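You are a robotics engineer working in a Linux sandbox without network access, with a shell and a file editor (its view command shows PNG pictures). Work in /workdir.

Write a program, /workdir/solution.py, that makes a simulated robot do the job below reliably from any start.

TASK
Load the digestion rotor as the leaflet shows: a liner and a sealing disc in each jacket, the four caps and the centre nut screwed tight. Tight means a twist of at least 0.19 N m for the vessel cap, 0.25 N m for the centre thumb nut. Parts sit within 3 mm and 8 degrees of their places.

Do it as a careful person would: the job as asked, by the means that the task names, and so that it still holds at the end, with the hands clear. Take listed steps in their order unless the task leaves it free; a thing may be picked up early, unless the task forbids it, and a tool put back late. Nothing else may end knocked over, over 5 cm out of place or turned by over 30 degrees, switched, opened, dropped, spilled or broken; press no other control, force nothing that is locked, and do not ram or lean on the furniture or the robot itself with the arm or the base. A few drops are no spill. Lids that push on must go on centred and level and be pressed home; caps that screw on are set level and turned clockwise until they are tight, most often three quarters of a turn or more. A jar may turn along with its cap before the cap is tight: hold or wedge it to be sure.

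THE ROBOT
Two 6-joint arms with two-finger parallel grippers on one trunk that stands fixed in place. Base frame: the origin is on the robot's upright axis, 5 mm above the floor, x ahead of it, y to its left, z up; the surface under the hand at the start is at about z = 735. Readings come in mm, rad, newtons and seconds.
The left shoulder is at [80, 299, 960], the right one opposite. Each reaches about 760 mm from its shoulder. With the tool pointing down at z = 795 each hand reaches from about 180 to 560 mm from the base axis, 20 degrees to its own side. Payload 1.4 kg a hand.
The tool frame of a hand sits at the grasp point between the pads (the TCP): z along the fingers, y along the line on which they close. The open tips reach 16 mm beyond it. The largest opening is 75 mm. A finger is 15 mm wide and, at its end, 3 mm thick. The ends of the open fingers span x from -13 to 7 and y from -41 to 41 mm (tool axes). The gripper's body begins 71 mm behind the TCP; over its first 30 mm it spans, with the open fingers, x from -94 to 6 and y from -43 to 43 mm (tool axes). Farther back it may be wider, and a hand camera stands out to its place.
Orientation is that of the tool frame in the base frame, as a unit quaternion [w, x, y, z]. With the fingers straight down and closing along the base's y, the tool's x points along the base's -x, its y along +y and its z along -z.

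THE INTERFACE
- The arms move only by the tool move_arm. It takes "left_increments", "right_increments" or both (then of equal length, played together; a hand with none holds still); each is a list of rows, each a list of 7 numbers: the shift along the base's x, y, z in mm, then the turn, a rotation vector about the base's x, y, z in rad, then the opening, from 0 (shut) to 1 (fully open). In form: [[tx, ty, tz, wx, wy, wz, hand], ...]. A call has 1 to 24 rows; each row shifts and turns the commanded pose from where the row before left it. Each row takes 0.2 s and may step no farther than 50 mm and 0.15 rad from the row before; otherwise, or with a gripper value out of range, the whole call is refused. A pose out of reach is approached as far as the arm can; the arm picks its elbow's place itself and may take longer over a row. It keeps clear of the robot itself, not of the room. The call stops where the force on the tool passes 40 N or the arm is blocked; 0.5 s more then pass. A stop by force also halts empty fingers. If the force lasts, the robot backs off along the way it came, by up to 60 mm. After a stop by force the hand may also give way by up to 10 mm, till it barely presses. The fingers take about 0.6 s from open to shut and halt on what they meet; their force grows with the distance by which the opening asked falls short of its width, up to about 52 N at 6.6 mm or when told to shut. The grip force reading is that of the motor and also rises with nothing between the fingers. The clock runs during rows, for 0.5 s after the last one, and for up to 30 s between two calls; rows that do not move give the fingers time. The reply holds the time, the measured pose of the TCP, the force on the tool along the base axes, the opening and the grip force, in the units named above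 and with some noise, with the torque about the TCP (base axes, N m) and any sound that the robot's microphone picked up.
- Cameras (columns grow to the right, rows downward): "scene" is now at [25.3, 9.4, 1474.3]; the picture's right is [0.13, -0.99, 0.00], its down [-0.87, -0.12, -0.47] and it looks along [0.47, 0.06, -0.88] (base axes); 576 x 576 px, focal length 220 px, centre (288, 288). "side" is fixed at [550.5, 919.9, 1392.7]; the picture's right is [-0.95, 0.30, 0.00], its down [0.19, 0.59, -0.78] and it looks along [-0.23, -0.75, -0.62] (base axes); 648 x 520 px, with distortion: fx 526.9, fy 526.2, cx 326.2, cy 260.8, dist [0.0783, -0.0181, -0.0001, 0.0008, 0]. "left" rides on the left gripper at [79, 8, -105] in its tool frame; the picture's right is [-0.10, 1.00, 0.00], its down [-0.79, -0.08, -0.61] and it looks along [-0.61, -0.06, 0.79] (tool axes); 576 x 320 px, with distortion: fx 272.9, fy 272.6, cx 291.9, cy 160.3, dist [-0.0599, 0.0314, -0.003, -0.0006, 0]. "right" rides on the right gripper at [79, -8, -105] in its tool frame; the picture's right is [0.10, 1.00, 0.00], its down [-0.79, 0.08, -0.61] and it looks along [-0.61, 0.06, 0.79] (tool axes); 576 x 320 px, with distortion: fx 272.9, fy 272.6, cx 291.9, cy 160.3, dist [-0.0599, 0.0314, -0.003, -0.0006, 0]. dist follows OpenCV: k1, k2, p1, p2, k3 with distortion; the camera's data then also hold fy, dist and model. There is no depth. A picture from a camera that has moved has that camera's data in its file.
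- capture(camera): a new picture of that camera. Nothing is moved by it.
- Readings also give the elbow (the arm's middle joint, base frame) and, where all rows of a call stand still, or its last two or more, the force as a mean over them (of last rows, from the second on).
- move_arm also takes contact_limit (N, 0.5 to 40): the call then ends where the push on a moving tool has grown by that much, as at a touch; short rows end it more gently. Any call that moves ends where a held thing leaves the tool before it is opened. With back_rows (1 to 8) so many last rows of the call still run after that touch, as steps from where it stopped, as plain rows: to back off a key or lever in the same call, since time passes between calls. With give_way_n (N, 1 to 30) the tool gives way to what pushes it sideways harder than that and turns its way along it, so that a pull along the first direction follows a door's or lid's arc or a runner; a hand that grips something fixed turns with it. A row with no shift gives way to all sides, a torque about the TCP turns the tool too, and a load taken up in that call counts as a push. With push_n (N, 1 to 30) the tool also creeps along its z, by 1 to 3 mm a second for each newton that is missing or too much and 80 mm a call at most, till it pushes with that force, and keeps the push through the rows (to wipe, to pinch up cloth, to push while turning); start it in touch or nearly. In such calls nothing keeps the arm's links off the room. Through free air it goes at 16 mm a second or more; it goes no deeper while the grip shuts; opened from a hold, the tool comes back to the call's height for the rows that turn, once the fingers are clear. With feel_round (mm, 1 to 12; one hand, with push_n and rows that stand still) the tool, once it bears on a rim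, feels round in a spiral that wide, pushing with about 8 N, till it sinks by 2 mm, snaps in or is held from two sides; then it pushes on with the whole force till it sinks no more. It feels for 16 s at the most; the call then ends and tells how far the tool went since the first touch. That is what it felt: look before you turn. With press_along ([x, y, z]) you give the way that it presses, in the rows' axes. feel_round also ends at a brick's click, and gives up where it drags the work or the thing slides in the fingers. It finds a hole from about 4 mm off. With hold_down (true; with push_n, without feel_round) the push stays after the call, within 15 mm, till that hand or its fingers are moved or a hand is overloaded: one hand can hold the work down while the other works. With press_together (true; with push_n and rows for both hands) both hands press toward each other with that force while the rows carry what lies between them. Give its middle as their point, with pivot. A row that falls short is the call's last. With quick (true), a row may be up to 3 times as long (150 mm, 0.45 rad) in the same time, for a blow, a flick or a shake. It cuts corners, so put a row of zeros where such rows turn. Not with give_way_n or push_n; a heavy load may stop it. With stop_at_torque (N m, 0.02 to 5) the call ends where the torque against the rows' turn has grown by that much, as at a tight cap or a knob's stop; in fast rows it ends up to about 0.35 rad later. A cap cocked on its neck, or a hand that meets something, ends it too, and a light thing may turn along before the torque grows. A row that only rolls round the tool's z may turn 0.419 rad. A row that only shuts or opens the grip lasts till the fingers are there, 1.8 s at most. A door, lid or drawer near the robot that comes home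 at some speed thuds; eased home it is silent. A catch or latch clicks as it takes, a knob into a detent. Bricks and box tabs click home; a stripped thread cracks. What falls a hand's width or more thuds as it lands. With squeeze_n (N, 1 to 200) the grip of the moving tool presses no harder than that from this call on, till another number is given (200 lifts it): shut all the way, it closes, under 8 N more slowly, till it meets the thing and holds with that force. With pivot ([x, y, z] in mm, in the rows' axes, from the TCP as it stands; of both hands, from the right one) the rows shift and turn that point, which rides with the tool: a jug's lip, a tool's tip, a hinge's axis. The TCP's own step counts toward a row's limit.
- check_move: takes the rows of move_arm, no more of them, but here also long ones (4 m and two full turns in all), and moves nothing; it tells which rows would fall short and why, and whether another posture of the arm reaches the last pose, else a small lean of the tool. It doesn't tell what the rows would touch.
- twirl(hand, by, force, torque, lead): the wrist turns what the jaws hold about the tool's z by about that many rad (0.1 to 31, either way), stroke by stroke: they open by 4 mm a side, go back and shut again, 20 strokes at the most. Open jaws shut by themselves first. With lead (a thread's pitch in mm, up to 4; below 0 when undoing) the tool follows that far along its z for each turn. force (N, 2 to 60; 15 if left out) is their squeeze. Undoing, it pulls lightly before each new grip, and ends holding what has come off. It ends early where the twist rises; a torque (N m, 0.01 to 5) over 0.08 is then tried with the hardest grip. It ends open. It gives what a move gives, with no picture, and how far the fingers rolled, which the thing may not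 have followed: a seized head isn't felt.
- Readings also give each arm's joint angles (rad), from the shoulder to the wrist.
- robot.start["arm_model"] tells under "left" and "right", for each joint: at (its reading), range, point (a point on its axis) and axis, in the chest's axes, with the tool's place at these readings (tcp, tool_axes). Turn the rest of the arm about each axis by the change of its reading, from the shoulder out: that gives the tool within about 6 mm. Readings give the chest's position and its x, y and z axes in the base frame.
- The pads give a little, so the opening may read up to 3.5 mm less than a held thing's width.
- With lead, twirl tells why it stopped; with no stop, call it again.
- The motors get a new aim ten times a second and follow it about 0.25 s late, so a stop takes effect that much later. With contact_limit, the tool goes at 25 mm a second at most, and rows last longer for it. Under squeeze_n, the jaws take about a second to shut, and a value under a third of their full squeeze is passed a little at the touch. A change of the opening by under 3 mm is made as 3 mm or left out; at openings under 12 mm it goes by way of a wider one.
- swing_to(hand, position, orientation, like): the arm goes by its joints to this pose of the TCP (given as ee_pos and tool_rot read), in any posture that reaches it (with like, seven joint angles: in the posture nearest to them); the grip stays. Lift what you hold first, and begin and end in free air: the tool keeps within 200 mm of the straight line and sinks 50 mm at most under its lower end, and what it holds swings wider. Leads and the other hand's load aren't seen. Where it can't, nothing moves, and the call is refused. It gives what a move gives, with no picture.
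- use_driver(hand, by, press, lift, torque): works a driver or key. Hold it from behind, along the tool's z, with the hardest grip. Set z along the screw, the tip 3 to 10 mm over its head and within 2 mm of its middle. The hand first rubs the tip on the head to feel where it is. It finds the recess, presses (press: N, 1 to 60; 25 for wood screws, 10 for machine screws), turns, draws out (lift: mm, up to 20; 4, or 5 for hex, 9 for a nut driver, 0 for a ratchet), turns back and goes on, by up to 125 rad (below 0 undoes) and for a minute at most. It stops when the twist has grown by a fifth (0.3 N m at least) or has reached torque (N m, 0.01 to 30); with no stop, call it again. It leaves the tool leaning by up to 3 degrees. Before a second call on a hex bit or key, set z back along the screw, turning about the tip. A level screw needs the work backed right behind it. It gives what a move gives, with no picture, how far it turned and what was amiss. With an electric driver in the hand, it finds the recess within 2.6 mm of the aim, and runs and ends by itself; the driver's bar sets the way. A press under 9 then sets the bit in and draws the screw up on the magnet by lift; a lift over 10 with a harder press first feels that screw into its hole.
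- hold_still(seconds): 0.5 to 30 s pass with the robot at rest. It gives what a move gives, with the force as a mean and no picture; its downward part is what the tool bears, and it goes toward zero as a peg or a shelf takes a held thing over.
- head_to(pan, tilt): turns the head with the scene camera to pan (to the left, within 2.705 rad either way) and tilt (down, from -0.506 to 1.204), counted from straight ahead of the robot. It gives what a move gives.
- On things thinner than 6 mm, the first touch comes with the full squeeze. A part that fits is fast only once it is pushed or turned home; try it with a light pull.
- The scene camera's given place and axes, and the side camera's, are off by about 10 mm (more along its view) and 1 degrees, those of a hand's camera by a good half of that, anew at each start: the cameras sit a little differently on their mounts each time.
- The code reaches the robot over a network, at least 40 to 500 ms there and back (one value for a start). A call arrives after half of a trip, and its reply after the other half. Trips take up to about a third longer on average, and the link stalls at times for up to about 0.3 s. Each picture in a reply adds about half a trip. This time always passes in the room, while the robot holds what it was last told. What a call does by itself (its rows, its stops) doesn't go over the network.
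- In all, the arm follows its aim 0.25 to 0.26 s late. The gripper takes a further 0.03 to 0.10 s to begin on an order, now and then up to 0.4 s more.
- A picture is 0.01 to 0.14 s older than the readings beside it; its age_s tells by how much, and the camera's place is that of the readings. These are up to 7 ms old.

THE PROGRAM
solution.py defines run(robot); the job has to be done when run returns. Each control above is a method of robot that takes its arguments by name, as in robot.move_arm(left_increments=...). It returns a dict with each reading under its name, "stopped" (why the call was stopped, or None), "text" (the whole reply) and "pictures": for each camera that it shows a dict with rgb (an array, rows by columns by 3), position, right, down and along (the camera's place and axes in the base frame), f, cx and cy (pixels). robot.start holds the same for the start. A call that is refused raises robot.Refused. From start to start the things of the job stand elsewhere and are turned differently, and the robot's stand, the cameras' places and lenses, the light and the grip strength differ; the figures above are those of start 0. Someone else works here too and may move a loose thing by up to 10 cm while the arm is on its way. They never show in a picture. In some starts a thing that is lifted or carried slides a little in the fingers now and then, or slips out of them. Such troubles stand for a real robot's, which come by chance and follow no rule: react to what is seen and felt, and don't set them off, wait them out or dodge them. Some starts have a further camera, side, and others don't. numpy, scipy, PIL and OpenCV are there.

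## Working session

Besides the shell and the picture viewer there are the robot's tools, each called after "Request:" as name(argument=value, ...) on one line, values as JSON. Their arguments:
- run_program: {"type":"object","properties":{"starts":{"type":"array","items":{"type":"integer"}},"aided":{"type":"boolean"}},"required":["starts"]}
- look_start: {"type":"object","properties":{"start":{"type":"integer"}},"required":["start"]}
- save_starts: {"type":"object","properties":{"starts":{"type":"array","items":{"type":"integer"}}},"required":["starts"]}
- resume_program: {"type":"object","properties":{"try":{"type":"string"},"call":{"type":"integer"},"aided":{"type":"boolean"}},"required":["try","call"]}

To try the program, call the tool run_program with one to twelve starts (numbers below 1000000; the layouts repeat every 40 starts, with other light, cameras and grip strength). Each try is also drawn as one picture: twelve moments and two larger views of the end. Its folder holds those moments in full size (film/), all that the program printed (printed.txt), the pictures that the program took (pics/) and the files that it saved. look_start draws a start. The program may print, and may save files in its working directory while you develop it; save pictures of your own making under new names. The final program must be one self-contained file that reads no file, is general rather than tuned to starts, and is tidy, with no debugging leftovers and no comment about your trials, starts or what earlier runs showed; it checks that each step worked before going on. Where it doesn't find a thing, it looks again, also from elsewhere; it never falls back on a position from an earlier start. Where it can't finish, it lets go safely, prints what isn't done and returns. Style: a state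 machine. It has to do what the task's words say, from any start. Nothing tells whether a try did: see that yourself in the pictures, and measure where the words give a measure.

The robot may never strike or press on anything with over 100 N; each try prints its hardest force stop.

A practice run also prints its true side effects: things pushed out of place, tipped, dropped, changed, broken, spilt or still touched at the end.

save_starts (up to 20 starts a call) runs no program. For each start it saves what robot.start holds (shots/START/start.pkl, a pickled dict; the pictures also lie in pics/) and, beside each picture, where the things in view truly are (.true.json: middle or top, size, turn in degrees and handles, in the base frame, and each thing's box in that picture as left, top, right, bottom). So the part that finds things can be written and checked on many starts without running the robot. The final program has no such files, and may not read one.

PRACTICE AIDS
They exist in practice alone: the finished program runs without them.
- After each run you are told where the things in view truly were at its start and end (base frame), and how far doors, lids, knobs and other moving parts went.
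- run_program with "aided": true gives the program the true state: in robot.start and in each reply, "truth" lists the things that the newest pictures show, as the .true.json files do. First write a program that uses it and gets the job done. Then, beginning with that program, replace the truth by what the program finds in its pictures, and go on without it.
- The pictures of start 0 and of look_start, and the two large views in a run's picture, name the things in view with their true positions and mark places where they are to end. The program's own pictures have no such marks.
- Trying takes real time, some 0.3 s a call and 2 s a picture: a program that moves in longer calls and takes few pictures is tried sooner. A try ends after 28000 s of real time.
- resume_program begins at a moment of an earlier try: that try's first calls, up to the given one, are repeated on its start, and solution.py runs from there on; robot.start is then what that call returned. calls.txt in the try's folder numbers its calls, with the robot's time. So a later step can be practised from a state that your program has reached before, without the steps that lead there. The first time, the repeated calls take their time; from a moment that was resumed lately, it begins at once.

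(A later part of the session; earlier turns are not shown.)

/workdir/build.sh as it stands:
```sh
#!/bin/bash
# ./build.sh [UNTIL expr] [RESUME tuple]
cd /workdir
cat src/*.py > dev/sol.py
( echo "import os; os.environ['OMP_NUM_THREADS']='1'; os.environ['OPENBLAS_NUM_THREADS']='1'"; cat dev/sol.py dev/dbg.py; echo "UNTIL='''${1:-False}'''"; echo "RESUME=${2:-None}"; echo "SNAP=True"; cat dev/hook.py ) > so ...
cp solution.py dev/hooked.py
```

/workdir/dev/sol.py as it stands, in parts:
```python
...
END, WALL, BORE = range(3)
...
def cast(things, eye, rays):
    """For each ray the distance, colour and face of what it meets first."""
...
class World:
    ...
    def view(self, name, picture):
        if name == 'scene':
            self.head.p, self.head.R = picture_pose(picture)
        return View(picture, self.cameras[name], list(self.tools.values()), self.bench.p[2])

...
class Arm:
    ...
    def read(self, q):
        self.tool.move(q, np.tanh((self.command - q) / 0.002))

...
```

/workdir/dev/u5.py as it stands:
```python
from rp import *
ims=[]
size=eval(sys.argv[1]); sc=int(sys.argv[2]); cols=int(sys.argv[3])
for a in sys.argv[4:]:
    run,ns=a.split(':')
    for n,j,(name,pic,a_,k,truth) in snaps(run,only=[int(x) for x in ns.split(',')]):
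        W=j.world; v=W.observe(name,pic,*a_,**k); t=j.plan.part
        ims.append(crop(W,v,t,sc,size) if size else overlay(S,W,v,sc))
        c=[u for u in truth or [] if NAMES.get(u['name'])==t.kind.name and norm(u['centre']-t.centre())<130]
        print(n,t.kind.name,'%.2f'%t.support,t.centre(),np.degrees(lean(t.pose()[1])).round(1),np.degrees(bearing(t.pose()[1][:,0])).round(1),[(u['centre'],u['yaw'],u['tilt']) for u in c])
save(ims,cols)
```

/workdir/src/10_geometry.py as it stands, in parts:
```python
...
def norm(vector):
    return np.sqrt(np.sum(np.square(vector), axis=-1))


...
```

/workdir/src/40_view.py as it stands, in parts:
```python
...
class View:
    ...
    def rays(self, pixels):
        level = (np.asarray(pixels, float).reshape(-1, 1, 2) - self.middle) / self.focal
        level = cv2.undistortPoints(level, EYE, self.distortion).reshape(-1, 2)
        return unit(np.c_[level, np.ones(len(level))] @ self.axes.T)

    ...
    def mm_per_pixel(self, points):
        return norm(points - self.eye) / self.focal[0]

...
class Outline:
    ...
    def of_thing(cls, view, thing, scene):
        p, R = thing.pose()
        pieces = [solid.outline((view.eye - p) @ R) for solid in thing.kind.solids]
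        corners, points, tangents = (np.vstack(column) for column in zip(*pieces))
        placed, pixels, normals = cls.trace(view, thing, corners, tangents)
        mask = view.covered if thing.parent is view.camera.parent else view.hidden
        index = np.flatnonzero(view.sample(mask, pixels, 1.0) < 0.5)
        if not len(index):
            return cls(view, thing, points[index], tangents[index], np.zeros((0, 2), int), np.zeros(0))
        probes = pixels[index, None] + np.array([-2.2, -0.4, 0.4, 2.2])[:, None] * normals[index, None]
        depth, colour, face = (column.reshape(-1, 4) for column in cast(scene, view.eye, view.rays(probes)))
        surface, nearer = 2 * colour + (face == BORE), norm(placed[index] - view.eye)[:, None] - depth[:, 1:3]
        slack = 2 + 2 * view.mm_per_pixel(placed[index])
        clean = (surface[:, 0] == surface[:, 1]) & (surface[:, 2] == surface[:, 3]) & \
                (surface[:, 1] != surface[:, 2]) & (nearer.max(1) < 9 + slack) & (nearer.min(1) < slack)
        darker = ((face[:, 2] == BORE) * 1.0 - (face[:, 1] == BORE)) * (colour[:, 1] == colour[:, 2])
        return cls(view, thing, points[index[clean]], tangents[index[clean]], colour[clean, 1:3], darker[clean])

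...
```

```bash
cd /workdir; grep -n "== " runs/019_start22/out.txt | cut -c1-140 | tail -22 | head -8; awk '/carry/{c++} c>=3' runs/019_start22/out.txt | cut -c1-170 | head -48
```

```text
91:== #54 t97 w99 release jacket 3 [391.1 -78.9 754.6] left cost 0.4 tilt 0.50 yaw 0.17 
97:== #57 t100 w102 choose
101:== #58 t100 w104 approach jacket 4 [634.8 129.2 739.4] left cost 1.0 tilt 0.80 yaw -0.39 
105:== #60 t107 w109 grasp jacket 4 [634.9 127.3 738.5] left cost 1.0 tilt 0.80 yaw -0.39 
113:== #66 t116 w119 carry jacket 4 [630.4 132.1 767.9] left cost 1.0 tilt 0.80 yaw -0.39 
115:== #67 t119 w123 align jacket 4 [488.  -22.1 790.3] left cost 1.0 tilt 0.80 yaw -1.44 
134:== #77 t127 w135 insert jacket 4 [486.5 -23.8 774. ] left cost 1.0 tilt 0.80 yaw -1.44 
138:== #80 t132 w141 align jacket 4 [486.5 -21.9 779.1] left cost 1.0 tilt 0.80 yaw -1.44 
== #66 t116 w119 carry jacket 4 [630.4 132.1 767.9] left cost 1.0 tilt 0.80 yaw -0.39 
     #67 move l n14 t119 p [491.5 -14.9 873.3] e [ 0.8  1.6 -2.4] [ 3  8 -7  7  1  6] F [0 0 1] Tz 0.05 gap 36.6
== #67 t119 w123 align jacket 4 [488.  -22.1 790.3] left cost 1.0 tilt 0.80 yaw -1.44 
   #68 look left cpu0.2 bench 738.4 rotor [439.5 -51.9] -1.834 r86 s93 j98 j96 j84 c95 c100 l99 n86
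      held [ 0.4 -0.   1.7] lean 4.3 sup 0.85
      truth [494.0, -15.0, 835.0] [5.8 7.1 5.6] yaw 79.0 3.8 tilt 1
     #69 move l n4 t121 p [489.6 -12.  855. ] e [-1.   2.6 -4.6] [ 4 11 -7 16 -1 -2] F [ 6 -4 -1] Tz 0.02 gap 36.6
     #70 move l n1 t122 p [487.7 -13.9 856.2] e [-2.4  1.2 -3.5] [ 0  6 -2 13 -1 -1] F [ 6 -2 -2] Tz -0.01 gap 36.6
   #71 look left cpu0.2 bench 738.4 rotor [439.5 -52. ] -1.833 r93 j88 j90 j79 c87 l98 n85 !s[ 467. -292.]
      held [ 0.3 -0.   1.8] lean 1.0 sup 0.80
      truth [490.0, -17.0, 817.0] [6.  7.  5.4] yaw 79.0 4.2 tilt 4
     #72 move l n1 t124 p [489.4 -12.9 856.9] e [-1.   1.7 -2.7] [ 3  3  4  2 -2  1] F [ 7 -1 -3] Tz -0.01 gap 36.6
     #73 move l n1 t124 p [489.5 -14.2 858.3] e [-1.1  0.6 -1.5] [ 0  3 -1  6 -1  0] F [-2  2 -4] Tz -0.01 gap 36.6
   #74 look left cpu0.2 bench 738.4 rotor [439.4 -52. ] -1.833 r92 s54 j92 j89 j79 c88 l98 n85
      held [ 0.3 -0.1  1.9] lean 0.5 sup 0.79
      truth [492.0, -17.0, 819.0] [6.  6.7 5.4] yaw 79.0 4.1 tilt 4
     #75 move l n1 t126 p [490.3 -13.2 858.4] e [ 0.2  1.4 -1.3] [ 2  3 -4  8  2  0] F [ 3 -2 -2] Tz 0.0 gap 36.6
     #76 move l n1 t127 p [490.2 -13.4 858.5] e [ 0.4  1.5 -1.3] [ 2  3 -4  8  4 -1] F [ 2 -1 -3] Tz -0.01 gap 36.6
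   #77 look left cpu0.2 bench 738.2 rotor [439.8 -51.7] -1.831 r91 s52 j93 j90 j77 c88 l98 n84
      held [ 0.3 -0.1  1.9] lean 0.3 sup 0.78
      truth [492.0, -17.0, 820.0] [5.3 6.8 6. ] yaw 79.0 3.9 tilt 4
== #77 t127 w135 insert jacket 4 [486.5 -23.8 774. ] left cost 1.0 tilt 0.80 yaw -1.44 
     #78 move l n7 t129 p [491.9 -11.6 848.4] e [1.1 2.3 5.9] [  5 -13  -1  11  -2   2] F [ 5 -1  4] Tz 0.0 gap 36.6
     #79 move l n2 t130 p [490.3 -13.5 847.8] e [-0.2  0.9 13.3] [  4 -26  -7  29  -9   6] F [0 2 8] Tz -0.06 gap 36.6
     #80 move l n3 t132 p [490.  -11.4 863.3] e [-0.3  1.9 -0.1] [ 2 -2  0  8  2  0] F [ 0  0 -3] Tz -0.01 gap 36.6
== #80 t132 w141 align jacket 4 [486.5 -21.9 779.1] left cost 1.0 tilt 0.80 yaw -1.44 
   #81 look left cpu0.2 bench 738.2 rotor [439.6 -51.8] -1.832 r89 s50 j96 j92 j79 c89 l96 n86
      held [ 0.2 -0.1  2.1] lean 0.4 sup 0.80
      truth [492.0, -15.0, 824.0] [5.3 6.9 5.5] yaw 80.0 4.7 tilt 4
     #82 move l n1 t133 p [492.2 -13.8 863.1] e [1.9 0.3 4.2] [ 3 -6 -2 -2 -3  2] F [-5  3  1] Tz -0.02 gap 36.6
     #83 move l n1 t134 p [490.4 -13.5 859.7] e [0.1 0.6 0.9] [ 2 -2  1  0 -1  4] F [1 1 2] Tz -0.03 gap 36.6
   #84 look left cpu0.2 bench 738.2 rotor [439.5 -51.9] -1.833 r91 s52 j93 j91 j80 c90 l98 n84
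      held [ 0.1 -0.1  2.3] lean 0.3 sup 0.80
      truth [493.0, -16.0, 822.0] [5.3 8.  5.5] yaw 80.0 4.8 tilt 5
== #84 t134 w144 insert jacket 4 [487.7 -24.3 776.5] left cost 1.0 tilt 0.80 yaw -1.44 
     #85 move l n7 t137 p [490.4 -14.1 848.7] e [0.5 0.4 6.1] [  2 -12  -3  10  -2   2] F [0 1 4] Tz -0.07 gap 36.6
     #86 move l n2 t138 p [490.4 -13.9 848. ] e [ 0.6  0.7 13.3] [  4 -25  -9  27  -8   2] F [-4  4  6] Tz -0.09 gap 36.6
     #87 move l n3 t139 p [490.4 -12.7 862.2] e [-0.1  1.1 -1.5] [ 2  4 -4  8 -2  2] F [ 1  0 -4] Tz -0.07 gap 36.6
== #87 t139 w150 align jacket 4 [487.1 -23.3 777.7] left cost 1.0 tilt 0.80 yaw -1.44 
   #88 look left cpu0.2 bench 738.2 rotor [439.5 -51.9] -1.833 r94 s57 j95 j91 j78 c91 l98 n83
      held [-0.  -0.1  2.5] lean 0.6 sup 0.79
      truth [493.0, -16.0, 823.0] [6.  7.6 5.5] yaw 80.0 5.0 tilt 5
     #89 move l n1 t141 p [492.3 -14.  861.6] e [ 2.1 -0.1  1.8] [ 2  0 -5 -2 -2  1] F [ 6 -2  0] Tz -0.07 gap 36.6
     #90 move l n1 t142 p [486.4 -12.  856.4] e [-3.6  1.9 -2.9] [ 1  1  4 13 -2  0] F [-6  2 -1] Tz 0.02 gap 36.6
   #91 look left cpu0.2 bench 738.2 rotor [439.6 -52. ] -1.834 r93 s52 j94 j88 j82 c88 l99 n82
      held [ 0.1 -0.1  2.5] lean 1.2 sup 0.83
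      truth [489.0, -14.0, 818.0] [5.7 8.1 5.6] yaw 80.0 5.1 tilt 4
     #92 move l n1 t143 p [492.5 -13.3 859.4] e [2.2 0.8 0.2] [ 3  1 -2 -5  2 -1] F [-7  2 -2] Tz 0.11 gap 36.6
```

```bash
cd /workdir/dev; sed -n 101,114p ../runs/019_start22/out.txt | cut -c1-170; python3 u5.py "(130,210)" 4 4 019_start22:60,62,68,77
```

```text
== #58 t100 w104 approach jacket 4 [634.8 129.2 739.4] left cost 1.0 tilt 0.80 yaw -0.39 
     #59 move l n19 t107 p [638.  134.1 867.3] e [ 2. -2.  3.] [-3  0 -5 -5  3  2] F [1 0 2] Tz 0.04 gap 56.1
   #60 look left cpu0.1 bench 738.6 rotor [439.8 -51.5] -1.836 j96 l76
      truth [637.0, 135.0, 782.0] [2.1 7.7 3.5] yaw 139.0 4.3 tilt 0
== #60 t107 w109 grasp jacket 4 [634.9 127.3 738.5] left cost 1.0 tilt 0.80 yaw -0.39 
     #61 move l n7 t110 p [635.3 130.3 823.8] e [ 2.1 -0.4  3.8] [  0   0 -14  10   0   0] F [5 0 1] Tz -0.02 gap 56.1
   #62 look left cpu0.1 bench 738.4 rotor [440.1 -51.6] -1.836 j86 l85
      truth [637.0, 135.0, 782.0] [2.  7.5 3.6] yaw 139.0 4.3 tilt 0
     #63 move l n1 t111 p [635.3 131.  822.7] e [1.9 0.6 2.2] [ 2  1 -9  5  1  0] F [-1  1  1] Tz 0.01 gap 56.1
     #64 move l n1 t112 p [634.6 131.9 821.3] e [1.  1.3 0.4] [ 2  0 -1 -2  1  0] F [ 4 -1  0] Tz 0.01 gap 56.1
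     #65 move l n2 t114 p [634.7 132.7 821.3] e [1.1 2.1 0.4] [ 4  0 -1 -2 -1  0] F [ 2 -1  1] Tz -0.02 gap 36.6
     #66 move l n5 t116 p [631.9 134.8 851.8] e [-2.7  1.6 -9.9] [ 1 19 -9 18  1  0] F [ 2  0 -4] Tz -0.02 gap 36.6
== #66 t116 w119 carry jacket 4 [630.4 132.1 767.9] left cost 1.0 tilt 0.80 yaw -0.39 
     #67 move l n14 t119 p [491.5 -14.9 873.3] e [ 0.8  1.6 -2.4] [ 3  8 -7  7  1  6] F [0 0 1] Tz 0.05 gap 36.6
60 jacket 0.97 [634.9 127.3 778.5] 0.1 14.7 [([637.0, 135.0, 782.0], 139.0, 0)]
62 jacket 0.86 [635.  127.5 778.4] 0.1 14.7 [([637.0, 135.0, 782.0], 139.0, 0)]
68 jacket 0.85 [488.2 -22.1 829.4] 4.3 -44.8 [([418.0, 2.0, 798.0], 75.0, 0), ([494.0, -15.0, 835.0], 79.0, 1), ([399.0, -74.0, 798.0], 74.0, 0)]
77 jacket 0.78 [486.7 -23.8 814. ] 0.3 -44.9 [([418.0, 2.0, 798.0], 75.0, 0), ([492.0, -17.0, 820.0], 79.0, 4), ([399.0, -74.0, 798.0], 74.0, 0)]
```

View /workdir/v/a.png

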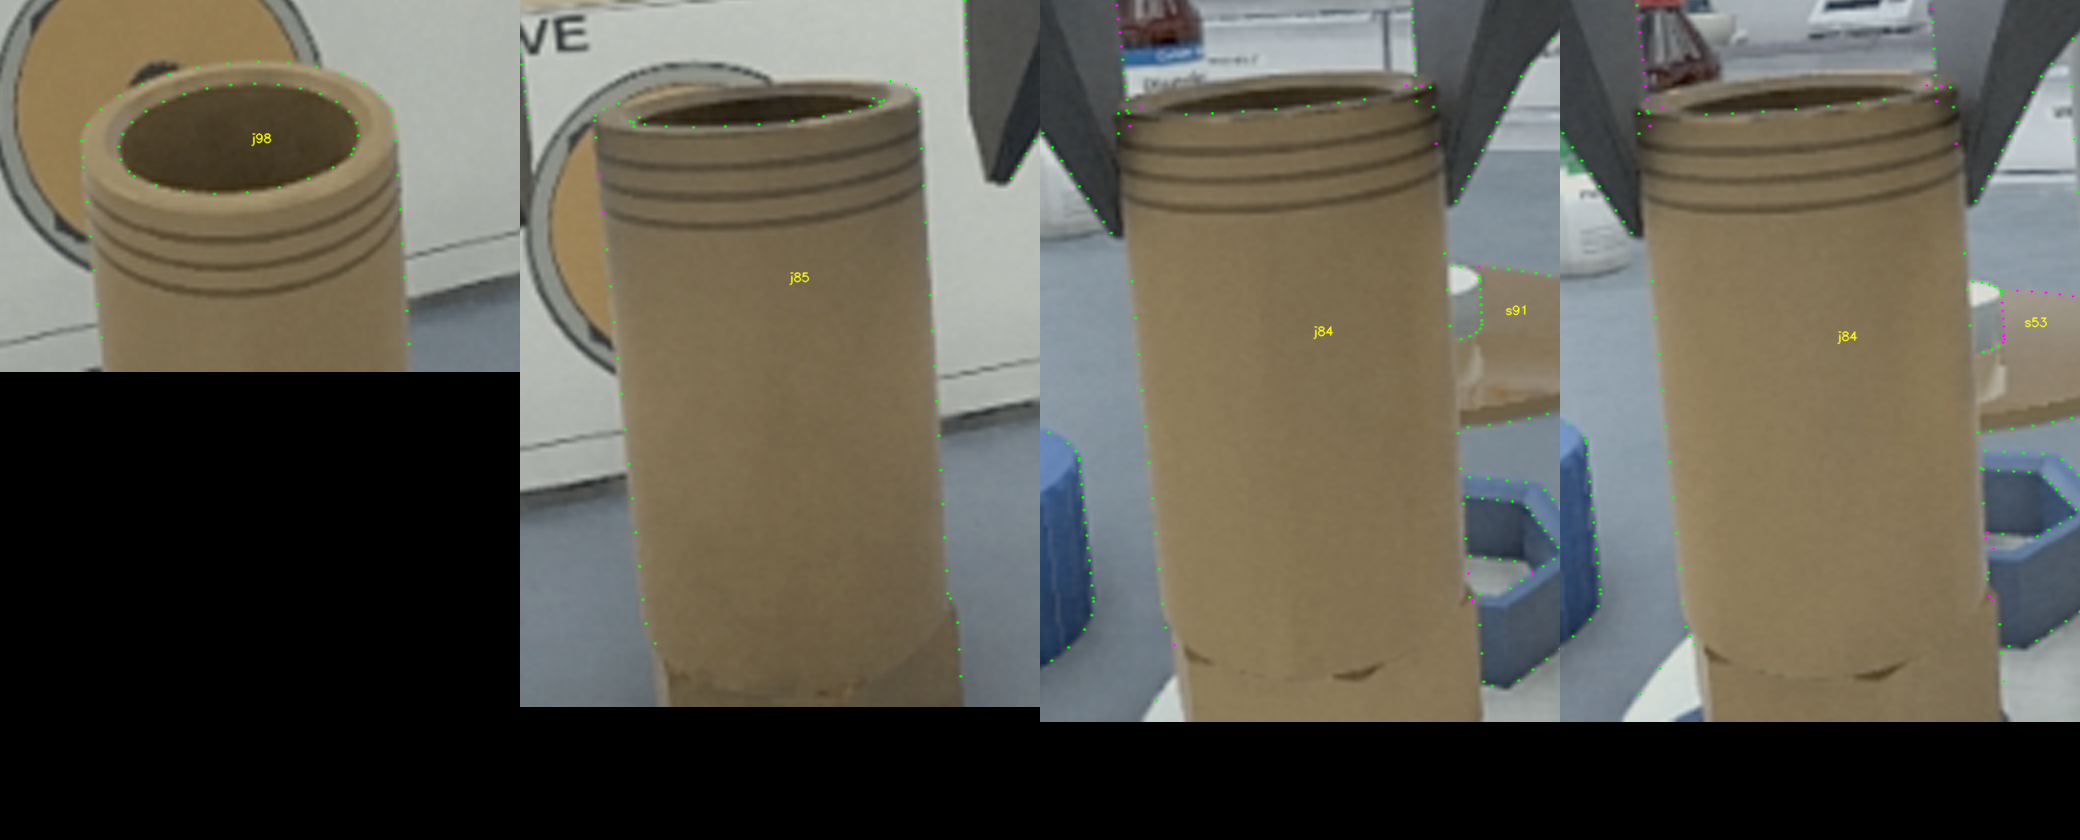

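```bash
cd /workdir; python3 - <<'E'
s=open('src/40_view.py').read()
a=s.index("        probes = pixels[index, None]"); b=s.index("        return cls(view, thing, points[index[clean]]")
s=s[:a]+'''        probes = pixels[index, None] + np.array([-2, -0.3, 0.3, 2])[:, None] * normals[index, None]
        depth, colour, face = (column.reshape(-1, 4) for column in cast(scene, view.eye, view.rays(probes)))
        nearer, slack = norm(placed[index] - view.eye)[:, None] - depth[:, 1:3], 2 + 2 * view.mm_per_pixel(placed[index])
        bore, alike = face == BORE, colour[:, :-1] == colour[:, 1:]
        darker = (bore[:, 2:].all(1) * 1.0 - bore[:, :2].all(1)) * (bore[:, 1] != bore[:, 2]) * alike[:, 1]
        clean = ((alike == [True, False, True]).all(1) | (darker != 0)) & (nearer.max(1) < 9 + slack) & (nearer.min(1) < slack)
'''+s[b:]
open('src/40_view.py','w').write(s)
E
./build.sh; cd dev;  python3 u5.py "(130,210)" 4 4 019_start22:62,68; cd ..; awk '/carry/{c++} c>=11' runs/019_start0/out.txt | cut -c1-150 | head -24;  awk '/carry/{c++} c>=13' runs/019_start7/out.txt | cut -c1-150 | head -24; grep "==" runs/019_start11/out.txt | cut -c1-100 | grep -v "choose\|align\|carry" | sed -n 38,62p
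```

```text
62 jacket 0.84 [635.2 127.4 778.3] 0.1 14.1 [([637.0, 135.0, 782.0], 139.0, 0)]
68 jacket 0.86 [488.2 -22.6 830.5] 1.2 -44.7 [([418.0, 2.0, 798.0], 75.0, 0), ([494.0, -15.0, 835.0], 79.0, 1), ([399.0, -74.0, 798.0], 74.0, 0)]
== #254 t438 w464 carry sealing disc 11 [599.   27.3 773.5] right cost 0.4 tilt 0.70 yaw 0.52 
     #255 move r n11 t441 p [472.   29.  895.6] e [2.8 0.6 3.7] [ -2   0 -12   4  -2   0] F [4 4 0] Tz -0.06 gap 31.9
== #255 t441 w468 align sealing disc 11 [469.6  21.9 867.5] right cost 0.4 tilt 0.70 yaw 0.92 
   #256 look right cpu0.2 bench 736.7 rotor [428.8  64.7] -1.658 r82 j73 d90 d83 l99 l97 l98
      held [-2.2  0.2 -2.5] lean 0.6 sup 0.83
      truth [477.0, 26.0, 877.0] [ 6.4  3.6 -1.4] yaw 93.0 3.8 tilt 1
     #257 move r n4 t444 p [466.8  28.7 870.1] e [-0.4 -0.  -2.3] [ 0  5  0 -1  2 -2] F [-1  0  2] Tz -0.06 gap 31.9
   #258 look right cpu0.2 bench 736.7 rotor [428.8  64.9] -1.660 r81 j63 c100 d93 d75 l93 l83 l89
      held [-2.2  0.2 -2.4] lean 0.3 sup 0.76
      truth [472.0, 25.0, 853.0] [ 6.9  2.9 -1. ] yaw 93.0 3.4 tilt 0
     #259 move r n1 t445 p [467.7  26.6 871. ] e [ 0.4 -2.  -2.2] [-3  4 -1  5 -2  0] F [ 6  4 -3] Tz 0.06 gap 31.9
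     #260 move r n1 t446 p [467.2  28.4 871.8] e [ 0.  -0.3 -1.4] [ 0  3 -2  2  0  3] F [-2 -1 -2] Tz -0.02 gap 31.9
   #261 look right cpu0.2 bench 736.7 rotor [429.1  65. ] -1.660 r81 j62 c100 d94 d73 l95 l85 l93
      held [-2.3  0.2 -2.4] lean 0.3 sup 0.73
      truth [472.0, 25.0, 853.0] [ 6.4  3.  -1.5] yaw 93.0 3.4 tilt 0
== #261 t446 w476 insert sealing disc 11 [465.6  22.  845.5] right cost 0.4 tilt 0.70 yaw 0.92 
     #262 move r n7 t449 p [471.7  31.9 865.5] e [4.5 3.3 8.9] [  0  -8 -11  -6   1   0] F [-2 -1  4] Tz -0.02 gap 31.9
     #263 move r n3 t451 p [469.5  30.1 874. ] e [-2.4 -1.8 -3.5] [0 0 8 2 0 0] F [-1 -1 -3] Tz 0.03 gap 31.9
== #263 t451 w483 align sealing disc 11 [467.9  24.9 847.8] right cost 0.4 tilt 0.70 yaw 0.92 
   #264 look right cpu0.2 bench 736.7 rotor [428.8  65.4] -1.658 r75 j70 d95 d73 l94 l79 l95
      held [-2.4  0.2 -2.2] lean 0.9 sup 0.73
      truth [474.0, 27.0, 855.0] [ 6.1  2.2 -1.6] yaw 93.0 3.4 tilt 1
     #265 move r n2 t453 p [466.7  28.5 875.3] e [-0.1  0.1  1.6] [ 0 -4  1  0  1  2] F [4 2 0] Tz 0.04 gap 31.9
   #266 look right cpu0.2 bench 736.7 rotor [428.9  65.2] -1.657 r77 j71 c100 d96 d74 l98 l86 l89
== #316 t496 w568 carry cap 6 [ 445.4 -459.   779.5] right cost 0.0 tilt 0.40 yaw -0.39 
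     #317 move r n20 t500 p [384.1 -35.2 921.1] e [ 0.1  1.1 -1.9] [-1  7 -2 -1  7  0] F [0 0 2] Tz 0.04 gap 47.9
== #317 t500 w573 align cap 6 [379.6 -43.1 876.1] right cost 0.0 tilt 0.40 yaw 0.65 
   #318 look right cpu0.2 bench 742.2 rotor [415.6  -2.9] 1.625 r82 j84 j86 c90 c100 d100
      held [1.1 0.2 0.5] lean 0.2 sup 0.91
      truth [385.0, -40.0, 893.0] [ 5.3  3.1 -2.2] yaw -6.0 -5.0 tilt 0
     #319 move r n4 t502 p [383.9 -37.4 904. ] e [ 0.3 -1.7 -1.4] [-3  3  0  2 -2 -2] F [0 1 1] Tz -0.03 gap 47.9
   #320 look right cpu0.2 bench 742.2 rotor [415.7  -2.9] 1.625 r85 j78 j90 j93 c91 c100 d100
      held [1.3 0.2 0.4] lean 0.3 sup 0.91
      truth [383.0, -41.0, 876.0] [ 5.1  3.  -2.2] yaw -6.0 -5.1 tilt 1
     #321 move r n1 t504 p [387.  -36.2 903.1] e [-1.2 -2.1 -1.9] [-3  0  6  1  1 -2] F [-5 -4 -2] Tz -0.03 gap 47.9
     #322 move r n1 t505 p [387.7 -32.5 907.3] e [0.8 0.1 2.3] [-1 -1 -8  7 -1 -2] F [-1 -2 -1] Tz -0.01 gap 47.9
   #323 look right cpu0.2 bench 742.2 rotor [415.8  -3.1] 1.627 r83 j76 j89 c88 c100 d100
      held [1.1 0.3 0.4] lean 0.4 sup 0.88
      truth [388.0, -38.0, 878.0] [ 4.7  2.7 -2.7] yaw -6.0 -5.1 tilt 1
== #323 t505 w581 insert cap 6 [383.2 -40.8 861.7] right cost 0.0 tilt 0.40 yaw 0.65 
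     #324 move r n7 t508 p [389.8 -32.3 902.6] e [ 3.   0.6 13.8] [ -2 -12 -38  41  -3  -1] F [ 3  3 10] Tz 0.0 gap 47.9
     #325 move r n3 t509 p [388.9 -34.2 907. ] e [-1.1 -1.9 -2.8] [-1  5  2  6  0  2] F [-1  0 -4] Tz -0.02 gap 47.9
== #325 t509 w589 align cap 6 [383.8 -42.2 861.4] right cost 0.0 tilt 0.40 yaw 0.65 
   #326 look right cpu0.2 bench 742.2 rotor [416.   -3.3] 1.625 r83 j81 j93 j77 c88 c99 d100
      held [1.2 0.3 0.4] lean 0.5 sup 0.88
      truth [388.0, -38.0, 877.0] [ 5.   3.1 -3.1] yaw -6.0 -5.3 tilt 1
     #327 move r n1 t510 p [389.6 -32.2 907. ] e [0.9 0.8 1.4] [ 1  1 -7  4 -3 -1] F [3 3 1] Tz 0.02 gap 47.9
     #328 move r n1 t511 p [389.2 -33.  905.7] e [-0.3  0.8  0.2] [ 2  2 -3  3  0 -1] F [2 2 1] Tz 0.0 gap 47.9
== #211 t287 w326 grasp liner 16 [733.3  53.6 748.6] left cost 6.9 tilt 1.00 yaw -0.39 [355.    0.  
== #216 t294 w332 set_down liner 16 [732.6  51.7 787.7] left cost 6.9 tilt 1.00 yaw -0.39 [355.    0
== #224 t305 w348 approach liner 16 [355.9  -0.4 748.7] right cost 3.0 tilt 0.80 yaw 0.79 
== #227 t317 w356 grasp liner 16 [355.    2.8 749.3] right cost 3.0 tilt 0.80 yaw 0.79 
== #244 t336 w379 insert liner 16 [607.6 -70.  851. ] right cost 3.0 tilt 0.80 yaw 0.92 
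== #246 t340 w386 release liner 16 [606.5 -67.5 782.7] right cost 3.0 tilt 0.80 yaw 0.92 
== #250 t343 w392 approach sealing disc 9 [ 333.9 -170.6  749.1] right cost 0.0 tilt 0.40 yaw 0.52 
== #252 t348 w396 grasp sealing disc 9 [ 335.1 -171.8  749.2] right cost 0.0 tilt 0.40 yaw 0.52 
== #261 t360 w410 insert sealing disc 9 [529.6 -56.3 861.6] right cost 0.0 tilt 0.40 yaw 0.52 
== #263 t363 w414 release sealing disc 9 [530.  -56.1 847.5] right cost 0.0 tilt 0.40 yaw 0.52 
== #267 t366 w420 approach sealing disc 12 [466.4 144.9 749.1] right cost 0.5 tilt 0.70 yaw 0.92 
== #269 t371 w424 grasp sealing disc 12 [466.2 145.1 749.2] right cost 0.5 tilt 0.70 yaw 0.92 
== #278 t383 w439 insert sealing disc 12 [606.8 -69.2 859.8] right cost 0.5 tilt 0.70 yaw 0.79 
== #280 t386 w444 release sealing disc 12 [609.6 -68.2 847.3] right cost 0.5 tilt 0.70 yaw 0.79 
== #284 t389 w449 search sealing disc 12 [605.7 -69.4 845.6] right cost 0.5 tilt 0.70 yaw 0.79 
== #288 t396 w456 approach sealing disc 11 [476.9 279.  749. ] left cost 1.0 tilt 0.50 yaw 0.00 
== #290 t401 w460 grasp sealing disc 11 [478.4 279.  749. ] left cost 1.0 tilt 0.50 yaw 0.00 
== #302 t416 w477 insert sealing disc 11 [542.3  21.1 858.8] left cost 1.0 tilt 0.50 yaw -0.65 
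== #304 t419 w482 release sealing disc 11 [546.5  19.5 848.3] left cost 1.0 tilt 0.50 yaw -0.65 
== #308 t421 w489 approach sealing disc 10 [753.7 196.3 749.3] left cost 8.6 tilt 0.90 yaw -0.13 
== #310 t428 w493 grasp sealing disc 10 [754.4 196.8 749.3] left cost 8.6 tilt 0.90 yaw -0.13 
== #314 t432 w498 search sealing disc 10 [754.4 196.8  -0. ] left cost 8.6 tilt 0.90 yaw -0.13 
== #318 t438 w506 approach sealing disc 10 [753.7 196.4 749.3] left cost 9.6 tilt 0.90 yaw -0.13 
== #321 t448 w513 grasp sealing disc 10 [754.5 194.  749.3] left cost 9.6 tilt 0.90 yaw -0.13 
== #325 t451 w517 search sealing disc 10 [754.5 194.    0. ] left cost 9.6 tilt 0.90 yaw -0.13 
```

```bash
cd /workdir; ls; wc -l src/*; cat build.sh; ls dev runs | head -120
```

```text
build.sh
dev
mont.py
pics
runs
shots
solution.py
src
start0
tools_sum.py
v
  200 src/10_geometry.py
  130 src/20_belief.py
  133 src/30_things.py
  274 src/40_view.py
  318 src/50_world.py
  267 src/60_plan.py
  132 src/70_arm.py
  420 src/80_job.py
 1874 total
#!/bin/bash
# ./build.sh [UNTIL expr] [RESUME tuple]
cd /workdir
cat src/*.py > dev/sol.py
( echo "import os; os.environ['OMP_NUM_THREADS']='1'; os.environ['OPENBLAS_NUM_THREADS']='1'"; cat dev/sol.py dev/dbg.py; echo "UNTIL='''${1:-False}'''"; echo "RESUME=${2:-None}"; echo "SNAP=True"; cat dev/hook.py ) > solution.py
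cp solution.py dev/hooked.py
dev:
__pycache__
ba0.pkl
base.py
cal0.pkl
cam.py
coll.py
dbg.py
e1.py
e12.py
e15.py
e2.py
fit1.py
fit2.py
fit3.py
fit4.py
g1.py
g2.py
g3.py
h0.py
hook.py
hooked.py
lay.pkl
mkcal.py
rp.py
shapes.pkl
sol.py
t1.py
t2.py
t3.py
t4.py
t5.py
t6.py
t7.py
t8.py
u1.py
u2.py
u3.py
u4.py
u5.py
u6.py
u7.py
u8.py
vis0.py
xl.py

runs:
003_start17
004_start0
006_start0
007_start0
008_start0
009_start0
010_start0
011_start0
012_start0
013_start11
013_start14
013_start17
013_start22
013_start24
013_start27
013_start3
013_start33
013_start36
013_start39
013_start5
013_start8
014_start0
015_start0
016_start0
017_start0
017_start11
018_start0
018_start22
018_start4
018_start7
019_start0
019_start11
019_start22
019_start7
```

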